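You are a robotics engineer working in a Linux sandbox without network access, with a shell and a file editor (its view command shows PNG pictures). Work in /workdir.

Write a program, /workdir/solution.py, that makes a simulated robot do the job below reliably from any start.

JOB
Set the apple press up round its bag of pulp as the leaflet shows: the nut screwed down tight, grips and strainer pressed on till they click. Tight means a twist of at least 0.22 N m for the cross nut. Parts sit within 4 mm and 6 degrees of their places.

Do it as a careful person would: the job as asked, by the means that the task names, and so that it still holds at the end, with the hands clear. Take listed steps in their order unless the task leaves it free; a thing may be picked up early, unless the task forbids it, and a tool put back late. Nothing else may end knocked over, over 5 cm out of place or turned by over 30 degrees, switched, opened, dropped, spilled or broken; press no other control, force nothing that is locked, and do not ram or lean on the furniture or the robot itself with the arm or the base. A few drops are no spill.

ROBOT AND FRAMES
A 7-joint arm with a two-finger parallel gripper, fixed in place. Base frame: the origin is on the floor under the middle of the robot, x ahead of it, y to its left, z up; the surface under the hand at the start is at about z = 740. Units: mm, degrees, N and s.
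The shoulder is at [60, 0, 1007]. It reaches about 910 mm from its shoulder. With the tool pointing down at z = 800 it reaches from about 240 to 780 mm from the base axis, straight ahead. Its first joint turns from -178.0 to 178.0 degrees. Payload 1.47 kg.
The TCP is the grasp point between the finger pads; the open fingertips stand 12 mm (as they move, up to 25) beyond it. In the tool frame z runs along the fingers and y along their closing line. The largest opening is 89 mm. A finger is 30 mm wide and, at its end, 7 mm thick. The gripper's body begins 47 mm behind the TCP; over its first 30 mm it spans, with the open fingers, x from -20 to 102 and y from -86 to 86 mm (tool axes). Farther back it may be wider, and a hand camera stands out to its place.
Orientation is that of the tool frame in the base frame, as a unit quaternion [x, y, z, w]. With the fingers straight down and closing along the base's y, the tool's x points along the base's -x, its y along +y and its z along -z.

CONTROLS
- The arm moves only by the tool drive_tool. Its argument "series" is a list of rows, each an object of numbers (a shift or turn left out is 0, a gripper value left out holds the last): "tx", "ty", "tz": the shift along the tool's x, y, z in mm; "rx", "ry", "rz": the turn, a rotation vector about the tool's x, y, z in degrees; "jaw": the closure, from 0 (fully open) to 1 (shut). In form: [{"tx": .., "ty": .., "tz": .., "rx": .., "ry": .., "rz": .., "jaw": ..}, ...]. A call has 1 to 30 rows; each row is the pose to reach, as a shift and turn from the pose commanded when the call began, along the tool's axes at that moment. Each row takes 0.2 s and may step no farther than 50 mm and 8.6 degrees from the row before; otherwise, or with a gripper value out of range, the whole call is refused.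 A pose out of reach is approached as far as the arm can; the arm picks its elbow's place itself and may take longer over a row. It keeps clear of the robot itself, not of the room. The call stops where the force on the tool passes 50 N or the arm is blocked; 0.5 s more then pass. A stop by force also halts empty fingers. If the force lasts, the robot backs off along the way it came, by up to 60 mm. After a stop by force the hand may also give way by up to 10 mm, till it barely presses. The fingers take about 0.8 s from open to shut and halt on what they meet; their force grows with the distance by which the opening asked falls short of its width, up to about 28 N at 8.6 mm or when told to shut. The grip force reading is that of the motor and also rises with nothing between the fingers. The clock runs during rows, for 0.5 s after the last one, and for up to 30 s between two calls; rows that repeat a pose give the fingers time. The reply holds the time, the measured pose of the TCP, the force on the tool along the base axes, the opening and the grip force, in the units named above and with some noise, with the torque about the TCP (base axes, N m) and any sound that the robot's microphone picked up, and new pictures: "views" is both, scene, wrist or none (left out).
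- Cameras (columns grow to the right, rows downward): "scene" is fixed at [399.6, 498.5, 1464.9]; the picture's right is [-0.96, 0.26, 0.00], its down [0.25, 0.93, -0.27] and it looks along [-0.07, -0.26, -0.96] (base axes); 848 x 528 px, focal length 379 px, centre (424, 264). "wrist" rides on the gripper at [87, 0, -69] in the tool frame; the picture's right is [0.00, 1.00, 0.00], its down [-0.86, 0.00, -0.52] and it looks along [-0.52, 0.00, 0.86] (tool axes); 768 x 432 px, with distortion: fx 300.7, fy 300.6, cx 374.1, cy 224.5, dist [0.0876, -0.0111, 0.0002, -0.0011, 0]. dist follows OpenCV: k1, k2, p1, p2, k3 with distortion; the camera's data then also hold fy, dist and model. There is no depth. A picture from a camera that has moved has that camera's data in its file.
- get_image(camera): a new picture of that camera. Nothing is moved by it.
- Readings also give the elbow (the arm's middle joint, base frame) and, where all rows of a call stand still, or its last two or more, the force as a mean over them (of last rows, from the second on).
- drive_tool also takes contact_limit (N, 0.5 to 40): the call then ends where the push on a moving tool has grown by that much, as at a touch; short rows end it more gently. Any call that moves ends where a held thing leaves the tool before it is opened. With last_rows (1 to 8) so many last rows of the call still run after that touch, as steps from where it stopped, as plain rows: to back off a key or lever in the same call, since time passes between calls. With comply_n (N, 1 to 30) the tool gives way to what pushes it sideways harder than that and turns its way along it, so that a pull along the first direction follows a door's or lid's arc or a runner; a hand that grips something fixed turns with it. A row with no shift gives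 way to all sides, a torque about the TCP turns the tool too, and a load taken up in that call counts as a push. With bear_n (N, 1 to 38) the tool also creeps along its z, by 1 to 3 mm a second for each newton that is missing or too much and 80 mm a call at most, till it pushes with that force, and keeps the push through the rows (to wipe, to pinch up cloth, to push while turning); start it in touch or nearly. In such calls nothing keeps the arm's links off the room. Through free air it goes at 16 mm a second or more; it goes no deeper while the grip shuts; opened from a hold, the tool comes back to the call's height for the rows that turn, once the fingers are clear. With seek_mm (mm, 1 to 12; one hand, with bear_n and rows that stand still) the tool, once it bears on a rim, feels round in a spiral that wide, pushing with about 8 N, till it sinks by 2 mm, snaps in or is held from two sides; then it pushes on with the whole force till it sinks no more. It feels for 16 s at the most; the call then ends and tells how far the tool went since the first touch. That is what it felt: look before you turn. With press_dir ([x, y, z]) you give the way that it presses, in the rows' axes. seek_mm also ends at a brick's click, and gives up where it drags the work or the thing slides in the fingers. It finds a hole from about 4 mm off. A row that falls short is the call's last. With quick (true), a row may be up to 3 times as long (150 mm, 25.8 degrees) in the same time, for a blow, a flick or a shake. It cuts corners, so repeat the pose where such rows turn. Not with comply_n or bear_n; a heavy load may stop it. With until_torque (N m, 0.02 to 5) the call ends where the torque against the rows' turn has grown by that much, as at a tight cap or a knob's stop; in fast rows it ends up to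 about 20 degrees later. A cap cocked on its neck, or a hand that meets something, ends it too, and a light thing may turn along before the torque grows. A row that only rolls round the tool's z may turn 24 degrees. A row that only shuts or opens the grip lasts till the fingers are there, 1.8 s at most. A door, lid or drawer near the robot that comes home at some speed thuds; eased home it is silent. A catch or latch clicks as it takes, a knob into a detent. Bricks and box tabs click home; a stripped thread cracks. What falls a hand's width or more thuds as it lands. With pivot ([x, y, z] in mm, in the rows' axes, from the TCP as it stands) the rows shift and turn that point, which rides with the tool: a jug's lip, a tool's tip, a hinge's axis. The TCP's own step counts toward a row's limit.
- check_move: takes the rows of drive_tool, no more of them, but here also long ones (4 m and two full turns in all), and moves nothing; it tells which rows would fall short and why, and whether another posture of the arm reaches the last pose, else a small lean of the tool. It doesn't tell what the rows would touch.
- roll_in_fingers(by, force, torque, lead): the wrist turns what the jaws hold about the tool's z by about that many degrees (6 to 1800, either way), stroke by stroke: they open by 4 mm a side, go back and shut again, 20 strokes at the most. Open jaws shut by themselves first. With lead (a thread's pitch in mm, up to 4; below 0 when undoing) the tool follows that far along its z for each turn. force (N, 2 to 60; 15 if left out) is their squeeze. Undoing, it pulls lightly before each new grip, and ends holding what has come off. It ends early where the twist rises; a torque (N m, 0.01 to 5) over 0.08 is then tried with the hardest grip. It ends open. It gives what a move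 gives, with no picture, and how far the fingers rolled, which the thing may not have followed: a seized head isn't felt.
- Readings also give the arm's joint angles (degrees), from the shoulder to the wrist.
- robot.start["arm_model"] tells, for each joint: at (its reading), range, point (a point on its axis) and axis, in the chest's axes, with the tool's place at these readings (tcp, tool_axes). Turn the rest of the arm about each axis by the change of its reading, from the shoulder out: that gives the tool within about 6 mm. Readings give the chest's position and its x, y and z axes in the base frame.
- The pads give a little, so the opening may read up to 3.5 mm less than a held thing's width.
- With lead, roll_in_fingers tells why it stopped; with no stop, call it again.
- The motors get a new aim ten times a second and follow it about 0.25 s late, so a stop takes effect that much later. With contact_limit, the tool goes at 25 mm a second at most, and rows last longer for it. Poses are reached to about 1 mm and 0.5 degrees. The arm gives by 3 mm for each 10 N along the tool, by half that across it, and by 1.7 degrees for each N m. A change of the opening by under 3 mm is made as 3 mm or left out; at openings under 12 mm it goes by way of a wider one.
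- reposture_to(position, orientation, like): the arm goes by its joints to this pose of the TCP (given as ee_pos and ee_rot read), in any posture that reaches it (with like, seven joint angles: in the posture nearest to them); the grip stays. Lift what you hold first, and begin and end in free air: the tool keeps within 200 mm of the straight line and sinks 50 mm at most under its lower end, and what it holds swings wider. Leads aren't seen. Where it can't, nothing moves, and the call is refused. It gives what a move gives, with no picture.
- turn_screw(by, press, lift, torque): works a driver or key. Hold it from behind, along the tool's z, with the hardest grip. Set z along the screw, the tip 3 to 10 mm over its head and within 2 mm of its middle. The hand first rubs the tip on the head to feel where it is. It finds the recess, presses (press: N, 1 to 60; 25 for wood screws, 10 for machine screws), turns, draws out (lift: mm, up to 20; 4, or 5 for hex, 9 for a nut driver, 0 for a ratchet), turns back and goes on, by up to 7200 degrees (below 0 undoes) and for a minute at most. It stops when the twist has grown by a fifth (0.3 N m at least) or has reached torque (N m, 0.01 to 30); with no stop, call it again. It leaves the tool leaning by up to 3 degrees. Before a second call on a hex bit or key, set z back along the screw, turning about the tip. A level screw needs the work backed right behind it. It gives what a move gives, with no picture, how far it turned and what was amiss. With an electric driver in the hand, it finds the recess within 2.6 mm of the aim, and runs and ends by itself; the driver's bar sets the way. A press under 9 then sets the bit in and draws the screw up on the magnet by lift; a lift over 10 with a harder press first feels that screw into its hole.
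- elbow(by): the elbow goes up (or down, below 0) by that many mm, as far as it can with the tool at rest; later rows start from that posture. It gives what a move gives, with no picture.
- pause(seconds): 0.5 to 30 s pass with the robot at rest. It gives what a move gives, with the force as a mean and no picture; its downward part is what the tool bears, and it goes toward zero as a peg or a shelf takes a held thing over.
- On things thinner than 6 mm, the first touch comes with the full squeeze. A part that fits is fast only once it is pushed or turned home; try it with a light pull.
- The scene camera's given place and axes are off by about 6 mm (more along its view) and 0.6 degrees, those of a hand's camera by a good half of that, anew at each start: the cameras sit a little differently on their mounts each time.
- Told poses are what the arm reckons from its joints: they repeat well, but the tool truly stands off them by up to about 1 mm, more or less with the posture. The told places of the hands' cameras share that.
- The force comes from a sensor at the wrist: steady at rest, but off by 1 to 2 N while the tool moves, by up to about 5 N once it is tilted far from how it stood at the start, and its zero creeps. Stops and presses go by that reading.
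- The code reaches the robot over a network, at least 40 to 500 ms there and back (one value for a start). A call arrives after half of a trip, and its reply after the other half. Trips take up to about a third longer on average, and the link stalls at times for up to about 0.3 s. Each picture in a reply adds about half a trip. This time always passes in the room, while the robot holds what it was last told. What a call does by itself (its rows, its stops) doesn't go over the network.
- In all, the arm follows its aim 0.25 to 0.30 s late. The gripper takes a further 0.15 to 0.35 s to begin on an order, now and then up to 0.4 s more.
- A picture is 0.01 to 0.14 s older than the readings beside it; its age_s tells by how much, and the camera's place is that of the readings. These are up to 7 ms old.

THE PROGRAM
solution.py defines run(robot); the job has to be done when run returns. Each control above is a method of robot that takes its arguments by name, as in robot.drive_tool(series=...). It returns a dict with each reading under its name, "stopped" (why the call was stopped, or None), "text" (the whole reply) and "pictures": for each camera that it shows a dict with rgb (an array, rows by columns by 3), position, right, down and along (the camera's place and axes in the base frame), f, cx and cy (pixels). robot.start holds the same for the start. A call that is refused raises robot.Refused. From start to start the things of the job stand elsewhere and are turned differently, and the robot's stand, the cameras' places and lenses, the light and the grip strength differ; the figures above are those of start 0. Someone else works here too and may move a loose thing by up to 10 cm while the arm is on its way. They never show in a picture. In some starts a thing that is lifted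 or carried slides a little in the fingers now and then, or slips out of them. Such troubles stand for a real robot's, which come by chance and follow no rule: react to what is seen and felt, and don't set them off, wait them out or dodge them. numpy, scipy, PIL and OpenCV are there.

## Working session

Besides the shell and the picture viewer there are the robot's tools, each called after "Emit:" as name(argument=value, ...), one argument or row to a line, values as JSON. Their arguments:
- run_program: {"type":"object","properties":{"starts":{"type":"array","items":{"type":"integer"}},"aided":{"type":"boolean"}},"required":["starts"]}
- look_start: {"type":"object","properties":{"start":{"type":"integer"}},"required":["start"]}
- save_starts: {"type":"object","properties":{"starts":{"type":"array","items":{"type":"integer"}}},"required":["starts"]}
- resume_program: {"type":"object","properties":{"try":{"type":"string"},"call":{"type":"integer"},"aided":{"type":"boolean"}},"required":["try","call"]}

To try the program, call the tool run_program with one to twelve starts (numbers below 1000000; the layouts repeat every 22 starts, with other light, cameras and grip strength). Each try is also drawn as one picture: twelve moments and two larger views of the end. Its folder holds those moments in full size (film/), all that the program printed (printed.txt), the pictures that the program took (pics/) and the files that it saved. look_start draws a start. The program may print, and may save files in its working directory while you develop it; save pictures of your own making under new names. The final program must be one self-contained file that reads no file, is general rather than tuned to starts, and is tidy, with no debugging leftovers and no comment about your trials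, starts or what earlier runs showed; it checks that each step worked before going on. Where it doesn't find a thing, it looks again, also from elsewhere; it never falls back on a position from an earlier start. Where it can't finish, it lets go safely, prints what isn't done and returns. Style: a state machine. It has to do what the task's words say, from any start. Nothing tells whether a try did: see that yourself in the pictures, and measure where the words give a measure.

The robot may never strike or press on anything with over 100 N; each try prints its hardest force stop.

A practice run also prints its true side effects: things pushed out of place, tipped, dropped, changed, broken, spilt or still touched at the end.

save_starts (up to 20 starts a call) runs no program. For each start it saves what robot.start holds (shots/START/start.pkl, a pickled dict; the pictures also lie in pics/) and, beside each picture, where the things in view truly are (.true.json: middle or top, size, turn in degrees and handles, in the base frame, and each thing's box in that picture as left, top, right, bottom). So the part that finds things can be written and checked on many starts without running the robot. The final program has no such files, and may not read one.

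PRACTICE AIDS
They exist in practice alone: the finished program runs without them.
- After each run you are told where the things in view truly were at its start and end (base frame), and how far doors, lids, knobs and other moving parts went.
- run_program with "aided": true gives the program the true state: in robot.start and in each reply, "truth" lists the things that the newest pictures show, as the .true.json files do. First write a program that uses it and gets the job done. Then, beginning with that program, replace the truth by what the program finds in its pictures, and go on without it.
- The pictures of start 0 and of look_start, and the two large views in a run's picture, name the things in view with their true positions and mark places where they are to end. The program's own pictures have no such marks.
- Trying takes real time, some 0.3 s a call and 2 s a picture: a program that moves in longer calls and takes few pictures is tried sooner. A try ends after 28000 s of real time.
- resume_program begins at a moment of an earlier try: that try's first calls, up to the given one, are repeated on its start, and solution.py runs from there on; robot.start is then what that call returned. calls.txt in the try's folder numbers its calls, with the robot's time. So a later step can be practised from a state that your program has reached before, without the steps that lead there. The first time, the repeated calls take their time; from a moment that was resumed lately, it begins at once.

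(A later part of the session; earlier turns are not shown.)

```bash
cd /workdir; cat src/g_steps.py; sed -n 1,300p src/h_job.py
```

```text
# ---------------------------------------------------------------- the leaflet's steps

class Step:
    """A part's place in the press's frame, the ways to it as shifts from that place, and the turns that it may
    have there.  Its bearers, each a thing's number in the assembly and a point of it, are what it has to meet;
    its gate, given likewise, is what it has to get past on the way.  A part that has to be fastened stands
    proud of its place till it is.  From less than the slack over its goal, it can only slide home."""

    def __init__(self, kind, place, ways, bearers, turns=(0,), proud=0.0, gate=(), slack=2.5):
        self.kind, self.place, self.ways, self.turns, self.proud = kind, place, ways, turns, proud
        self.bearers, self.gate, self.slack = bearers, gate, slack

    def frame(self, assembly, bearers=()):
        """The press's frame, moved as the bearers are off their seats."""
        if self.kind == "grip":
            return assembly[NUT].pose
        press, bearers = assembly[PRESS].pose, bearers or self.bearers
        meant = np.array([point for _, point in bearers], float)
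        found = np.array([apply(inverse(press) @ assembly[k].pose @ inverse(assembly[k].seat), point) for k, point in bearers])
        yaw = wrap(bearing(found[-1] - found[0]) - bearing(meant[-1] - meant[0])) * (length((meant[-1] - meant[0])[:2]) > 10)
        return press @ shift(*found.mean(0)) @ turn(z=yaw) @ shift(*-meant.mean(0))

    def concerned(self, assembly):
        """The parts of the assembly that this one has to meet or get past."""
        return [assembly[k] for k in sorted({k for k, _ in [*self.bearers, *self.gate]} - {PRESS})]

    def routes(self, frame):
        return [[frame @ shift(*offset) @ self.place @ turn(z=angle) for offset in [*way, (0, 0, self.proud)]]
                for way in self.ways for angle in self.turns]

    def seats(self, frame):
        """The poses that a part may have in its place, or nearly in it."""
        turns = range(0, 180, 10) if self.kind == "nut" else (0,)
        return [frame @ shift(z=z) @ self.place @ turn(z=angle) for z in (0, 5, 11) for angle in turns]

    def seat_of(self, part, frame):
        """The place, with that of its turns that is nearest to the part's."""
        yaw = bearing((inverse(frame @ self.place) @ part.pose)[:2, 0])
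        return self.place @ turn(z=yaw if self.turns is ANY_TURN else min(self.turns, key=lambda angle: abs(wrap(yaw - angle))))

    def has(self, part, frame, fastened):
        """Whether a part is in its place.  One that is fastened there can only be off by the error of the measure."""
        over, within = (0.0, 5.0) if fastened else (self.proud, 3.5)
        offset, middle = inverse(frame @ self.seat_of(part, frame)) @ part.pose, part.shape.middle
        miss = apply(offset, middle) - middle
        if self.kind == "block" and offset[2, 3] + CRIB * abs(offset[2, 0]) + 11 * abs(offset[2, 1]) > 2.4:
            return False
        return length(miss - UP * np.clip(miss[2], 0, over)) < within and length(as_vector(offset)[3:]) < 5


def from_above(height):
    return [[(0, 0, height)]]


def block_step(layer, side):
    """A block lies in the notches of the two battens or blocks under it."""
    frame, under = turn(z=90 * layer) @ shift(0, CRIB * side, 178 + 16 * layer), HALF_PLATES + 2 * layer
    return Step("block", frame, from_above(18), [(under + k, apply(frame, (x, 0, 0))) for k, x in enumerate((CRIB, -CRIB))], END_FOR_END)


def half_plate_step(side):
    """A half plate goes down between the spindle and the basket's rib; the second one lies true to the first."""
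    gate = [(PRESS, BAG_Z * UP), (BASKET + (side < 0), (72 * side, 0, BAG_Z))]
    bearers = gate if side > 0 else [(HALF_PLATES, (0, -CRIB, BAG_Z)), gate[0], (HALF_PLATES, (0, CRIB, BAG_Z))]
    return Step("half plate", shift(z=BAG_Z) @ turn(z=90 - 90 * side), [[(10 * side, 0, 33), (0, 0, 33)]], bearers, gate=gate)


ANY_TURN, END_FOR_END = range(0, 360, 15), (0, 180)
PRESS, BASKET, HALF_PLATES, NUT = 0, 2, 6, 15
THRUST_Z, NUT_Z = 234.0, 260.0
BY_PRESS = [(PRESS, TRAY_Z * UP)]
LEAFLET = [
    *[Step(kind, shift(z=TRAY_Z) @ turn(z=90 - 90 * side), [[(6 * side, 0, 92), (6 * side, 0, 3.5), (0, 0, 3.5)]], BY_PRESS)
      for kind, side in (("green half", 1), ("red half", -1))],
    *[Step("pin", shift(0, PIN_Y * side, 77.5), from_above(89),
           [(k, (0, PIN_Y * side, BAG_Z)) for k in (PRESS, BASKET, BASKET + 1, BASKET + 1)], ANY_TURN, slack=8) for side in (1, -1)],
    *[half_plate_step(side) for side in (1, -1)],
    *[block_step(layer, side) for layer in range(3) for side in (1, -1)],
    Step("thrust plate", shift(z=THRUST_Z), from_above(SPINDLE_Z - THRUST_Z + 10), BY_PRESS, ANY_TURN),
    Step("nut", shift(z=NUT_Z), from_above(SPINDLE_Z - NUT_Z + 10), BY_PRESS, ANY_TURN, 11.5),
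    *[Step("grip", shift(PEG_X * side, 0, 19.2), from_above(30), [(NUT, None)], ANY_TURN, 1.3, slack=14) for side in (1, -1)],
    Step("dish", shift(DISH_X), [[(x, y, 9), (0, 0, 9)] for x, y in ((-58, 0), (-14, 62), (-14, -62))], BY_PRESS, END_FOR_END, slack=4),
    Step("strainer", shift(OUTLET_X, 0, 58), from_above(26), BY_PRESS, ANY_TURN, 1.0),
]


# ---------------------------------------------------------------- the job

NEAR_PRESS = np.array([2.0, 2.0, 1.0, 0.15, 0.15, 0.3])
SLIDES = (4, 8, 12, -5)
SLIPS = [shift(x) for x in (3, -3, 6, -6)] + [turn(y=angle) for angle in (9, -9, 20, -20)]
HOPS = [(0, 0), (1.4, 0), (-1.4, 0), (0, 1.4), (0, -1.4), (2, 2), (-2, -2), (2, -2), (-2, 2)]
ON_THREAD = np.array([1.5, 1.5, 5.0, 0.5, 0.5, 6.0])
WRIST_END, CRANK, TIGHT, FIRMEST = 168.0, 46.0, 0.38, 44.0


class Job:
    """A state machine: each state is a method that returns the next state."""
    TRIES = 16

    def __init__(self, robot):
        self.robot, self.arm = robot, Arm(robot)
        self.site = self.planner = self.move = None
        self.steps, self.tries, self.shunned, self.lost = list(LEAFLET), 0, [], []
        self.held = self.hold = self.first_hold = self.grasped_at = self.planned_in = self.placed = None
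        self.drift, self.trail, self.tight_at = np.eye(4), [], 0.0
        self.fastened = self.doubtful = self.shaken = False

    @property
    def step(self):
        return self.steps[0]

    @property
    def frame(self):
        return self.step.frame(self.site.assembly)

    def run(self):
        state = self.survey
        while state:
            try:
                state = state()
            except Exception as trouble:
                print(f"{self.steps[0].kind if self.steps else 'end'}: {trouble}")
                state = self.recover if self.steps else None

    # ---- moving and looking

    def is_clear(self, tool):
        """Whether the hand and what it holds have room at a tool pose."""
        moving = [(finger_shape(self.arm.opening), tool), (HAND, tool)] + ([(self.held.shape, tool @ self.hold)] if self.held else [])
        standing = self.site.things(self.held) + self.site.bounds if self.site else []
        return all(gap(one, other) > 10 for one in moving for other in standing)

    def can_stand(self, tool, opening):
        """Whether the arm reaches a pose, and has ample room there and above it."""
        joints, reached = self.arm.kinematics.solve(tool)
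        return reached[0] and (self.planner is None or self.planner.clearance([tool], opening, joints[0]) > 10)

    def travel(self, goal, opening=None):
        """Carries the hand and what it holds over everything on the bench to a pose."""
        points = [finger_shape(0).corners, HAND.corners]
        if self.held:
            points.append(apply(self.hold, self.held.shape.corners))
        way = self.arm.kinematics.forward(np.linspace(*self.arm.joints_to(goal), 15))[0]
        hang = max(-(np.vstack(points) @ pose[2, :3]).min() for pose in (self.arm.aim, *way, goal))
        self.arm.travel(goal, max(BENCH_Z + SPINDLE_Z, self.site.top if self.site else 0) + 60 + hang, self.is_clear, opening)

    def views_of(self, point, distance, rolls=range(-180, 180, 30)):
        """Pictures of a point from above and from three sides, as far as the arm gets there."""
        pictures, way, kinematics = [], bearing(point - self.arm.kinematics.shoulder), self.arm.kinematics
        for side, pitches in ((180, (31, 15, 40)), *[(side, (0, 15, 40, 52)) for side in (265, 95, 20)]):
            choices = list(itertools.product(pitches, rolls))
            views = np.array([viewpoint(point, way + side, pitch, distance, roll) for pitch, roll in choices])
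            costs = kinematics.strain(kinematics.solve(views)[0]) + [2 * pitches.index(pitch) + abs(roll) / 180 for pitch, roll in choices]
            view = next((view for view in views[np.argsort(costs)] if self.can_stand(view, MAX_OPENING)), None)
            if view is not None:
                self.travel(view, MAX_OPENING)
                pictures.append(self.arm.look())
        return pictures

    def sweep(self, aside=0.0):
        """Pictures of the whole bench, which the scene camera tells the direction of."""
        arm, shoulder = self.arm, self.arm.kinematics.shoulder
        scene = Picture(self.robot.get_image(camera="scene")["pictures"]["scene"], Camera())
        bench = scene.on_level(np.argwhere(scene.colours[::4, ::4] == BENCH)[:, ::-1] * 4, BENCH_Z) - shoulder
        ways = bearing(bench[length(bench[:, :2]) < 900].T)
        middle = (np.mean(np.percentile(ways, [2, 98])) if len(ways) > 50 else 0) + aside
        ways = np.minimum(middle + np.arange(-60, 61, 30), 104 - np.arange(40, -1, -10))
        pictures = []
        for way in ways if bearing(arm.pose[:3, 3] - shoulder) < ways.mean() else ways[::-1]:
            self.travel(shift(*shoulder[:2]) @ turn(z=way) @ shift(470, 0, BENCH_Z + 420) @ tool_down(180, 32), MAX_OPENING)
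            pictures.append(arm.look())
        return pictures

    def read_hold(self, picture):
        """Measures how the part sits in the fingers: as it was grasped, as it was last seen, slid or swung."""
        part, tool, others = self.held, self.arm.pose, self.seen_things(self.held)
        pads, last = tool @ shift(z=fingertip(self.move.width) - 8), tool @ self.hold
        down = -unit(UP - tool[2, 1] * tool[:3, 1])
        guesses = [(0, tool @ self.first_hold, WIDE), (0.03, last, COARSE[1:])]
        guesses += [(0.03, last, WIDE)] * (self.hold is not self.first_hold)
        guesses += [(0.05, shift(*slide * down) @ last, WIDE) for slide in SLIDES]
        guesses += [(0.06, pads @ slip @ inverse(pads) @ last, COARSE[1:]) for slip in SLIPS]
        rating, kk = -1, 0
        for cost, guess, rounds in guesses:
            if rating < 0.6 or cost < 0.06:
                pose = in_fingers(part.shape, guess, pads, picture, rounds + FINE, others)
                merit = support(part.shape, pose, [picture], others) - cost
                kk = cost if merit > rating else kk
                rating, part.pose = (merit, pose) if merit > rating else (rating, part.pose)
        self.log("hold", rating, kk, as_vector(inverse(pads) @ part.pose @ inverse(self.first_hold) @ inverse(tool) @ pads))
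        if rating < 0.25:
            self.doubtful = True
            raise Trouble("it isn't seen in the fingers")
        self.hold = inverse(tool) @ part.pose

    def has_hold(self):
        return self.arm.opening > max(self.move.width - 5.5, 0.6)

    def check_hold(self):
        if not self.has_hold():
            raise Trouble("it left the fingers")

    def seen_things(self, *but):
        """The things of the site where the latest picture of the press has them."""
        return [(shape, self.drift @ pose) for shape, pose in self.site.things(*but)]

    def read_press(self, picture, part):
        """Measures how far the press stands from where the arm, in this posture, takes it to be."""
        frame = self.site.press.pose @ shift(z=BAG_Z)
        self.drift = fit([thing for thing in self.site.assembly if thing is not part], [picture], NEAR_PRESS, frame,
                         WIDE[1:] + FINE, [(part.shape, self.drift @ part.pose)])
        self.log("press", as_vector(inverse(frame) @ self.drift @ frame))

    def read_part(self, part):
        """Measures a part at the press in a new picture, and tells how well the picture bears it out."""
        picture = self.arm.look()
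        self.read_press(picture, part)
        if part.kind == "grip" and self.placed:
            on_nut = inverse(self.frame) @ part.pose
            self.site.refresh([self.site.assembly[NUT]], picture, self.drift)
            part.pose = self.frame @ on_nut
        others, guesses, spread = self.seen_things(part), [self.drift @ part.pose], LOOSE
        if part.kind == "nut" and self.step.kind == "nut" and length((part.pose - self.site.press.pose)[:2, 3]) < 5:
            guesses = [self.drift @ self.site.press.pose @ shift(z=NUT_Z + height) @ turn(z=angle)
                       for height in (0, 5, 10) for angle in range(0, 180, 6)]
            guesses, spread = sorted(guesses, key=lambda pose: -likeness(part.shape, pose, [picture], others))[:4], ON_THREAD
        rating, pose = best_refined(part.shape, guesses, [picture], spread, WIDE[len(guesses) == 1:] + FINE, others)
        part.pose = inverse(self.drift) @ pose
        self.site.refresh(self.step.concerned(self.site.assembly), picture, self.drift)
        return rating, picture

    def tool_for(self, pose):
        """The tool's pose that has the held part at this pose of the site."""
        return self.drift @ pose @ inverse(self.hold)

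    def rise(self, height):
        """Goes straight up, gently at first, as far as the arm reaches."""
        poses = [shift(z=z) @ self.arm.aim for z in (3, 8, 16, 30, 50, 80, height) if z <= height]
        reached = self.arm.kinematics.solve(poses)[1]
        self.arm.follow([pose for k, pose in enumerate(poses) if k < 4 or reached[k]], or_short=True)

    def forget(self, *parts):
        """Has parts searched for, beginning where they were last."""
        self.lost += [part for part in parts if part in self.site.loose]
        self.site.loose = [thing for thing in self.site.loose if thing not in parts]

    def log(self, *values):
        pass

    # ---- states

    def survey(self):
        arm, sweep = self.arm, self.sweep(15 * (self.tries % 3) * (-1) ** self.tries)
        sight_fingers(sweep, arm.pose, arm.opening)
        view = TopView(sweep, shift(z=BENCH_Z), (-100, -700), (800, 700))
        rated = [best_fit("press", guess, sweep, []) for guess in view.guesses(SHAPES["press"], np.eye(4), 3)]
        rating, press = max(rated, key=lambda pair: pair[0], default=(0, None))
        if rating < 0.3:
            raise Trouble("the press isn't in view")
        pictures = sweep + self.views_of(apply(press.pose, 90 * UP), 370, (0,))
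        rated = [best_fit("press", press.pose @ turn(z=yaw), pictures, []) for yaw in range(-14, 15, 7)]
        press = max(rated, key=lambda pair: pair[0])[1]
        upright = shift(*press.pose[:3, 3]) @ turn(z=bearing(press.pose[:2, 0]))
        press.pose = fit([(press.shape, upright), (SHAPES["spindle"], upright)], pictures, (6, 6, 2, 0, 0, 3), upright,
                         COARSE[1:] + FINE + FINE, camera=arm.camera) @ upright
        self.log("press rating", rate(press, pictures, []), support(*press, pictures, []), likeness(*press, pictures, []), as_vector(press.pose), as_vector(arm.camera.mount))
        if rate(press, pictures, []) < 0.52:
            raise Trouble("the press isn't seen well")
        self.site = Site(press, pictures, arm.kinematics.shoulder)
        self.site.take_stock(pictures)
        self.planner, self.tries = Planner(self.site, arm.kinematics), 0
        self.log("survey", as_vector(press.pose), as_vector(arm.camera.mount), [k for k in STOCK if self.site.missing(k)])
        return self.plan

    def plan(self):
        if not self.steps:
            return self.finish
        self.tries += 1
        if self.tries > self.TRIES:
            return self.give_up
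        step = self.step
        parts = [thing for thing in self.site.loose if thing.kind == step.kind]
        if not parts:
            raise Trouble("it isn't in view")
        self.placed = next((part for part in parts if step.has(part, self.frame, self.fastened)), None)
        if self.placed:
            self.travel(self.planner.view_of(self.placed), MAX_OPENING)
            return self.inspect
        strays = sorted(filter(self.site.on_press, self.site.loose), key=lambda part: -part.centre[2])
        if strays[1:] or strays and strays[0].kind != step.kind:
            self.move = self.planner.clearing(strays[0], self.shunned)
        else:
            self.move = self.planner.next_move(strays or parts, step.routes(self.frame), self.shunned)
        if self.move is None:
            self.forget(*strays[:1] or parts)
            raise Trouble("no grasp fits")
        self.planned_in = self.frame
        self.log("plan", step.kind, self.move.purpose, getattr(self.move, "cost", 0), self.move.part.centre, apply(self.move.tool, [0, 0, fingertip(self.move.width)]), self.move.tool[2, [0, 2]])
        return self.approach

    def approach(self):
        """Goes over the part and checks that it and its neighbours still lie as they were seen."""
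        move, site, part = self.move, self.site, self.move.part
        ready, before = part.pose @ move.pick @ shift(z=-move.back), part.centre
        height = max(ready[2, 3] + 55, site.bench_z + 150)
        hovers = [shift(z=height - pose[2, 3]) @ pose for pose in (ready @ shift(z=-back) for back in (60, 30, 0))]
        self.travel(next((pose for pose in hovers[:-1] if self.can_stand(pose, move.opening)), hovers[-1]), move.opening)
        self.drift = np.eye(4)
        if site.on_press(part):
            rating, picture = self.read_part(part)
        else:
            picture = self.arm.look()
            rating = site.find_again(part, picture)
        self.log("seen", rating, part.centre - before)
        if rating < Site.LIKELY:
            part.pose = move.origin
            self.forget(part)
        self.forget(*site.review([picture], before, 0.25))
        if self.lost:
            return self.search
        change = as_vector(inverse(move.origin) @ part.pose)
        if length(part.centre - before) > 9 or length(change[3:]) > 12:
            return self.plan
        return self.drag if move.purpose == DRAG else self.grasp

    def drag(self):
        """Draws a part over the bench with the shut fingertips on its top; how it then lies has to be seen."""
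        arm, move = self.arm, self.move
        tool = move.part.pose @ move.pick
        arm.follow([shift(z=arm.aim[2, 3] - tool[2, 3]) @ tool, shift(z=25) @ tool])
        if not arm.move(shift(z=-4) @ tool, 3, contact_limit=3):
            arm.bear(arm.line(move.route[-1] @ inverse(move.origin) @ arm.aim, 6), 5)
            move.part.pose = move.route[-1]
        self.log("dragged", arm.pose[:3, 3] - tool[:3, 3], arm.force, arm.stopped)
        self.rise(80)
        self.forget(move.part)
        return self.search

    def grasp(self):
        arm, move = self.arm, self.move
        goal = self.grasped_at = self.drift @ move.part.pose @ move.pick
        ready = goal @ shift(z=-move.back)
        arm.follow([shift(z=arm.aim[2, 3] - ready[2, 3]) @ ready, shift(z=50) @ ready])
        arm.settle(shift(z=42) @ ready, 0.8)
        if not arm.drive(arm.line(ready, 5) + arm.line(goal, 5, ready), contact_limit=5):
            if length((arm.pose - goal)[:3, 3]) > 2.5:
                raise Trouble("the fingers met something on the way down")
            arm.move(shift(z=1) @ arm.aim)
        arm.set_opening(0)
        self.log("grasp", arm.opening, move.width, as_vector(inverse(self.grasped_at) @ arm.pose), arm.force)
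        if not -4.5 < arm.opening - move.width < 2.5 or arm.opening < 0.6:
            raise Trouble("the fingers didn't close on it")
        self.hold = self.first_hold = inverse(move.tool)
        self.drift, self.doubtful = np.eye(4), False
        if move.purpose == TIP:
            return self.tip
        self.held = move.part
        return self.lift

    def tip(self):
        """Rolls a part upright, with its weight on the bench."""
        arm, move = self.arm, self.move
        aside = self.grasped_at @ inverse(move.origin @ move.tool)
        rows, last = [], arm.aim
        for pose in move.route:
            rows += arm.line(aside @ pose @ move.tool, start=last)
            last = rows[-1]
        if not arm.drive(rows + [last], contact_limit=12):
            raise Trouble("it met something on the bench")
        self.log("tipped", arm.opening, arm.force, arm.torque)
        self.held = move.part
        return self.release

    def lift(self):
        self.fastened, self.arm.heard = False, ""
        if not self.arm.move(shift(z=8) @ self.arm.aim, 4, contact_limit=15):
            self.check_hold()
            self.held = None
            raise Trouble("it is stuck")
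        self.rise(110 if self.grasped_at[2, 3] < BENCH_Z + 220 else 60)
        self.log("lifted", self.arm.opening, self.arm.force, self.arm.torque)
        self.check_hold()
        self.read_hold(self.arm.look())
```

```bash
cd /workdir; sed -n 300,640p src/h_job.py
```

```text
        self.read_hold(self.arm.look())
        return self.carry

    def carry(self):
        """Takes the part to the start of its route; if it has slid in the fingers, of a route that is still open."""
        move = self.move
        if self.has_slid():
            routes = self.step.routes(self.planned_in) if move.purpose == FIT else [move.route]
            move.route = self.planner.best_route(self.held, self.hold, move.width, routes)
            if move.route is None:
                raise Trouble("it has slid too far in the fingers")
            move.tool = inverse(self.hold)
        self.travel(shift(z=4) @ self.tool_for(move.route[0]))
        self.check_hold()
        return self.line_up

    def has_slid(self):
        slip = as_vector(self.hold @ self.move.tool)
        return length(slip[:3]) > 4 or length(slip[3:]) > 4

    def line_up(self):
        """Takes the part along its route to just over its place, measuring on the way."""
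        arm, move = self.arm, self.move
        for k in range(len(move.route) - 1):
            if k and not arm.move(self.tool_for(move.route[k]), 5, contact_limit=5):
                raise Trouble("it met something on the way in")
            if k == 0 or move.route[k][2, 3] < move.route[k - 1][2, 3] - 1:
                self.centre_on(k)
            self.trail.append(arm.aim)
        return self.lower

    def centre_on(self, k):
        """Brings the held part to a pose of its route by what the pictures show of it and of what it has to meet."""
        arm, move, site = self.arm, self.move, self.site
        for _ in range(3):
            before, picture = self.tool_for(move.route[k]), arm.look()
            self.read_hold(picture)
            if move.purpose == FIT:
                self.held.pose = inverse(self.drift) @ self.held.pose
                self.read_press(picture, self.held)
                self.held.pose = inverse(self.drift) @ arm.pose @ self.hold
                site.refresh(self.step.concerned(site.assembly), picture, self.drift)
                move.route = [self.frame @ inverse(self.planned_in) @ pose for pose in move.route]
                self.log("frame", as_vector(inverse(site.press.pose) @ self.frame), as_vector(inverse(self.planned_in) @ self.frame))
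                self.planned_in = self.frame
            if self.has_slid() and self.planner.best_route(self.held, self.hold, move.width, [move.route]) is None:
                raise Trouble("it has slid too far in the fingers")
            change = as_vector(inverse(before) @ self.tool_for(move.route[k]))
            arm.settle(self.tool_for(move.route[k]))
            self.check_hold()
            if length(change[:3]) < 3 and length(change[3:]) < 3:
                break

    def descend(self, aside):
        """Lowers the part, shifted aside, till it touches.  Tells how far over its goal it then is."""
        arm, goal = self.arm, self.tool_for(self.move.route[-1])
        if self.move.purpose == FIT and self.step.gate:
            gate = self.step.frame(self.site.assembly, self.step.gate)
            over = shift(*aside) @ self.tool_for(gate @ inverse(self.frame) @ self.move.route[-1])
            way = [shift(z=arm.aim[2, 3] - goal[2, 3]) @ over] * 2
            if not arm.drive(way + arm.line(shift(z=18) @ over, 1.5, way[0]), contact_limit=3.5):
                return arm.pose[2, 3] - goal[2, 3]
        goal = shift(*aside) @ goal
        way = [shift(z=arm.aim[2, 3] - goal[2, 3]) @ goal] * 2
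        way += arm.line(shift(z=-5) @ goal, max(1.2, (way[0][2, 3] - goal[2, 3] + 5) / 27), way[0])
        arm.drive(way, contact_limit=3.5)
        return arm.pose[2, 3] - goal[2, 3]

    def next_aside(self, aside, idle, hops):
        """Where to try next, from how the readings at the touch differ from the idle ones: the way that a bevel
        pushes the part, else away from the spot of the rim round it that it stands on, else round about."""
        arm, press = self.arm, self.drift @ self.site.press.pose
        force, torque = arm.force - idle[0], 1000 * (arm.torque - idle[1])
        if length(force[:2]) > 1.4 and length(aside) < 3:
            return aside + 0.9 * unit(force[:2])
        if self.step.gate and force[2] > 2 and length(aside) < 4:
            spot = arm.pose[:2, 3] + (torque[[1, 0]] * [-1, 1] + (arm.pose @ self.hold - arm.pose)[2, 3] * force[:2]) / force[2]
            self.log("spot", (spot - press[:2, 3]) @ press[:2, :2])
            return aside - 1.2 * unit(spot - press[:2, 3])
        return press[:2, :2] @ next(hops, (0, 0))

    def lower(self):
        """Lowers the part till it touches.  If that comes too early, it measures again and tries beside."""
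        arm, step, fitting = self.arm, self.step, self.move.purpose == FIT
        slack, hops, aside = step.slack if fitting else 4.0, iter(HOPS), np.zeros(2)
        for attempt in range(len(HOPS) + 1 if fitting else 2):
            if attempt:
                arm.move(shift(z=self.tool_for(self.move.route[-2])[2, 3] - arm.aim[2, 3]) @ arm.aim, 6)
                self.centre_on(-2)
            idle, height = (arm.force, arm.torque), self.descend(aside)
            self.check_hold()
            self.log("lowered", attempt, height, bool(arm.stopped), aside @ self.site.press.pose[:2, :2])
            if fitting and height >= slack:
                height -= arm.pose[2, 3]
                if attempt and step.bearers is BY_PRESS and step.turns is ANY_TURN:
                    arm.bear([arm.aim] * 2, 8, seek_mm=4)
                else:
                    arm.drive([shift(z=-2) @ arm.aim] * 3)
                height += arm.pose[2, 3]
                self.log("pushed", height, (arm.force - idle[0]) @ self.site.press.pose[:3, :3])
            if height < slack:
                return self.start_thread if step.kind == "nut" and fitting else self.release
            aside = self.next_aside(aside, idle, hops)
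        raise Trouble("it doesn't go into its place")

    def start_thread(self):
        """Gives the nut its first part of a turn, bearing on it lightly."""
        arm, centre = self.arm, (self.arm.aim @ self.hold)[:3, 3]
        angles = np.arange(6, min(180, WRIST_END - arm.joints[6]), 6)
        arm.bear([about(centre, turn(z=-angle)) @ arm.aim for angle in angles], 3, until_torque=0.3)
        self.log('started', 'z', (inverse(self.drift @ self.site.press.pose) @ arm.pose @ self.hold)[2, 3], 'j7', arm.joints[6], 'F', arm.force, 'T', arm.torque, arm.opening, arm.stopped)
        return self.release

    def release(self):
        arm, part, move = self.arm, self.held, self.move
        part.pose, self.held, self.trail = inverse(self.drift) @ arm.pose @ self.hold, None, []
        arm.set_opening(move.width + 8)
        if abs(arm.aim[2, 1]) > 0.3 or move.purpose == TOPPLE:
            arm.move(arm.aim @ shift(z=-BACK), 8, opening=move.width + 14)
        self.rise(70 if arm.aim[2, 3] < BENCH_Z + 260 else 45)
        if move.purpose == FIT:
            self.placed, self.fastened = part, "snap" in arm.heard
            part.pose = shift(z=min(0, move.route[-1][2, 3] - part.pose[2, 3])) @ part.pose
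            return self.inspect
        if move.purpose == TOPPLE or self.doubtful or part.kind in HALVES and part.pose[2, 2] < 0.9:
            self.forget(part)
            return self.search
        part.pose = self.site.settled(part)
        return self.plan

    def inspect(self):
        """Checks that the part sits in its place, and goes on to fasten it or to the next step."""
        part, step, site = self.placed, self.step, self.site
        rating, picture = self.read_part(part)
        self.log("placed", rating, as_vector(inverse(self.frame @ step.seat_of(part, self.frame)) @ part.pose))
        if rating < 0.4:
            self.forget(part)
            raise Trouble("it isn't seen in its place")
        if not step.has(part, self.frame, self.fastened):
            self.placed, self.fastened = None, False
            return self.plan
        if step.proud and not self.fastened:
            return self.spin if part.kind == "nut" else self.press_home
        part.seat = step.seat_of(part, self.frame)
        if not step.proud:
            x, y, _ = apply(inverse(site.press.pose), part.centre) - apply(part.seat, part.shape.middle)
            yaw = bearing((inverse(site.press.pose @ part.seat) @ part.pose)[:2, 0])
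            part.pose = site.press.pose @ shift(x, y) @ part.seat @ about(part.shape.middle, turn(z=yaw))
            site.refresh([part], picture, self.drift)
        site.loose.remove(part)
        site.fitted.append(part)
        self.steps.pop(0)
        self.move, self.placed, self.tries, self.shunned, self.fastened = None, None, 0, [], False
        if part.kind == "nut":
            self.tight_at = bearing(part.pose[:2, 0])
        if part.kind == "grip": self.log("nut back", wrap(bearing(site.assembly[NUT].pose[:2, 0]) - self.tight_at))
        if part.kind == "grip" and wrap(bearing(site.assembly[NUT].pose[:2, 0]) - self.tight_at) > 5:
            return self.spin
        return self.plan

    def crank(self, angle):
        """The tool's pose that has the shut fingertips beside the nut's hub, in this direction from it."""
        point = apply(self.drift @ self.site.press.pose, (NUT_Z + 10) * UP) + CRANK * turn(z=angle)[:3, 0]
        return shift(*point) @ tool_down(bearing(self.site.press.centre - self.arm.kinematics.shoulder) + 180) @ shift(z=-fingertip(0))

    def twist(self, idle):
        """The tool's twist on the nut in N m, from how its readings differ from the idle ones."""
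        arm = self.arm
        lever = (arm.pose - self.drift @ self.site.press.pose)[:3, 3] / 1000
        return arm.torque[2] - idle[1][2] + np.cross(lever, arm.force - idle[0])[2]

    def spin(self):
        """Pushes the nut round by its bar with the shut fingers, slowly as it gets stiff, till it is tight."""
        arm, nut = self.arm, self.placed or self.site.assembly[NUT]
        angle = first = bearing(nut.pose[:2, 0]) + 90
        self.travel(shift(z=50) @ self.crank(angle), 0)
        if not arm.move(self.crank(angle), 5, contact_limit=4):
            raise Trouble("the fingers met something on the way down")
        arm.rest()
        idle, wary = (arm.force, arm.torque), 0
        while self.twist(idle) < TIGHT:
            if first - angle > 10 * 360:
                raise Trouble("the thread doesn't take it")
            if wary > 0 or self.twist(idle) > 0.12:
                angle, wary = angle - 3, wary - 1
                arm.drive([self.crank(angle)] * 3)
            else:
                stopped = not arm.drive([self.crank(angle - 10 * k) for k in range(1, 16)], contact_limit=5)
                angle += wrap(bearing((arm.aim - self.drift @ self.site.press.pose)[:2, 3]) - angle)
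                wary = 6 * stopped
            self.log('spin', first - angle, self.twist(idle), arm.force - idle[0], bool(arm.stopped))
        arm.drive([self.crank(angle + back) for back in (5, 10, 15, 20, 25)])
        self.rise(50)
        arm.set_opening(60)
        if self.placed:
            self.fastened = True
            return self.inspect
        self.site.refresh([nut], arm.look(), self.drift)
        self.tight_at = bearing(nut.pose[:2, 0])
        return self.plan

    def press_home(self):
        """Presses on the part with the shut fingers, harder step by step, till it clicks."""
        arm, part = self.arm, self.placed
        tool = self.planner.pressing(apply(part.pose, part.shape.high[2] * UP), (0, -8, 8))
        if tool is None:
            raise Trouble("the fingers can't get at it")
        self.travel(shift(z=35) @ tool, 0)
        self.read_press(arm.look(), part)
        tool = self.drift @ tool
        arm.settle(shift(z=6) @ tool)
        idle = arm.force
        if arm.move(shift(z=-5) @ tool, 1.2, contact_limit=4) or arm.pose[2, 3] - tool[2, 3] > 4:
            raise Trouble("the fingers didn't come down on it")
        self.log("touch", (arm.pose - tool)[:3, 3], arm.force)
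        while "snap" not in arm.heard and arm.force[2] - idle[2] < FIRMEST:
            sideways = 0.2 * (arm.force - idle)[:2]
            if not arm.drive([shift(*sideways, -2) @ arm.aim] * 2) or length((arm.pose - tool)[:3, 3]) > 7:
                raise Trouble("the fingers slid off it")
        self.log("pushed", (arm.aim - tool)[:3, 3], (arm.pose - tool)[:3, 3], arm.force, arm.heard)
        self.rise(70)
        arm.set_opening(50)
        self.fastened = True
        return self.inspect

    def recover(self):
        """Gets the hand empty and clear."""
        arm, trail = self.arm, self.trail
        self.tries, self.trail = self.tries + 1, []
        if self.tries > self.TRIES:
            return self.give_up
        if self.site is None:
            return self.survey
        arm.rest(1.0)
        if self.move:
            self.shunned.append(self.move.tool)
        if self.held and self.has_hold():
            arm.follow([shift(z=max(0, pose[2, 3] - arm.aim[2, 3])) @ arm.aim for pose in trail[-1:]] + trail[::-1])
            return self.put_back if self.doubtful else self.set_aside
        if self.held:
            self.held.pose = arm.pose @ self.hold
            self.shaken |= bool(length((self.held.centre - self.site.press.centre)[:2]) < 220)
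        if self.move and not self.placed:
            self.forget(self.move.part)
            arm.set_opening(max(arm.opening + 8, self.move.width + 8))
        self.held = None
        self.rise(50)
        return self.search

    def set_aside(self):
        """Finds a place to put the held part down: where it came from, else a free spot."""
        move, part, planner = self.move, self.held, self.planner
        back = [[shift(z=z) @ move.origin @ turn(z=yaw) for z in (50, 0)] for yaw in self.step.turns if move.origin[2, 2] > 0.99]
        choices = [back] if move.purpose == FIT and length((move.origin - self.site.press.pose)[:2, 3]) > 160 else []
        choices += [planner.to_free_spots(part, [rest]) for rest in RESTS[part.kind][:2]]
        choices += [planner.to_free_spots(part, [grounded(part.shape, -(self.grasped_at @ self.hold)[2, :3])])]
        for routes in filter(None, choices):
            route = planner.best_route(part, self.hold, move.width, routes)
            if route:
                move.route, move.purpose, move.tool = route, SHIFT, inverse(self.hold)
                self.drift, self.doubtful = np.eye(4), True
                return self.carry
        return self.put_back

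    def put_back(self):
        """Sets the held part down by feel where it was picked; how it then lies has to be seen."""
        self.travel(shift(z=100) @ self.grasped_at)
        self.arm.move(self.grasped_at, 4, contact_limit=4)
        self.move.purpose, self.drift = TOPPLE, np.eye(4)
        return self.release

    def search(self):
        """Looks closely for what is missing: round where the trouble was, then where there is a hint of it.
        After a fall near the press, the last parts that were laid on it have to be inspected again."""
        site, visited = self.site, []
        spots = [part.centre for part in [*self.lost, self.placed] if part][:1]
        self.move, self.placed, self.drift = None, None, np.eye(4)
        while len(visited) < 4 and (spots or site.missing(self.step.kind)):
            visited.append(spots.pop(0) if spots else self.hint(visited))
            spots += self.look_round(visited[-1])
            spots = [spot for spot in spots if all(length((spot - old)[:2]) > 100 for old in visited)]
        for _ in range(2 * self.shaken):
            if site.fitted and not LEAFLET[len(site.fitted) - 1].proud:
                site.loose.append(site.fitted.pop())
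        self.steps, self.lost, self.shaken = LEAFLET[len(site.fitted):], [], False
        self.log("searched", [(k, site.missing(k)) for k in STOCK if site.missing(k)])
        return self.plan

    def hint(self, visited):
        """The likeliest spot for the missing part, by pictures of the whole bench, that hasn't been visited."""
        site = self.site
        found = site.hunt(self.step.kind, self.sweep(15 * ((self.tries + len(visited)) % 3 - 1)))
        self.log("hint", *[f"{thing.centre.round()} {thing.note.round(2)}" for _, thing in found[:3]])
        spots = [thing.centre for rating, thing in found if rating > Site.LIKELY] + [site.press.centre] + [thing.centre for _, thing in found]
        return next((spot for spot in spots if all(length((spot - old)[:2]) > 100 for old in visited)), site.press.centre)

    def look_round(self, spot):
        """Takes in the missing parts that close pictures show round a spot.  Gives the spots of those too far to be sure of."""
        site, further = self.site, []
        over_press = bool(length((spot - site.press.centre)[:2]) < 110)
        spot = np.r_[spot[:2], site.top - 30 if over_press else site.bench_z + 20]
        pictures = self.views_of(spot, 330)
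        self.forget(*site.review(pictures, spot, 0.35))
        for kind in [kind for kind in STOCK for _ in range(site.missing(kind)) if pictures]:
            guesses = [part.pose for part in self.lost if part.kind == kind] + self.step.seats(self.frame) * (over_press and kind == self.step.kind)
            found = site.hunt(kind, pictures, spot, guesses)
            self.log("hunt", kind, spot, *[f"{thing.centre.round()} {thing.pose[2, :3].round(2)} {thing.note.round(2)}" for _, thing in found[:2]])
            if found and found[0][0] > Site.LIKELY:
                part = found[0][1]
                if length((part.centre - spot)[:2]) > 170:
                    further.append(part.centre)
                else:
                    site.loose.append(part)
        return further

    def give_up(self):
        """Puts what the hand holds back where it was picked, lets go and goes up."""
        arm = self.arm
        try:
            if self.held and self.has_hold():
                self.put_back()
            arm.set_opening(arm.opening + 10)
            self.rise(80)
        except Exception as trouble:
            print(f"The hand couldn't be cleared: {trouble}")
        print("Not done:", ", ".join(step.kind for step in self.steps))

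    def finish(self):
        self.arm.follow(self.arm.ascent(self.arm.aim, BENCH_Z + 440, self.is_clear), MAX_OPENING)
        print("The press is set up.")


def run(robot):
    Job(robot).run()
```

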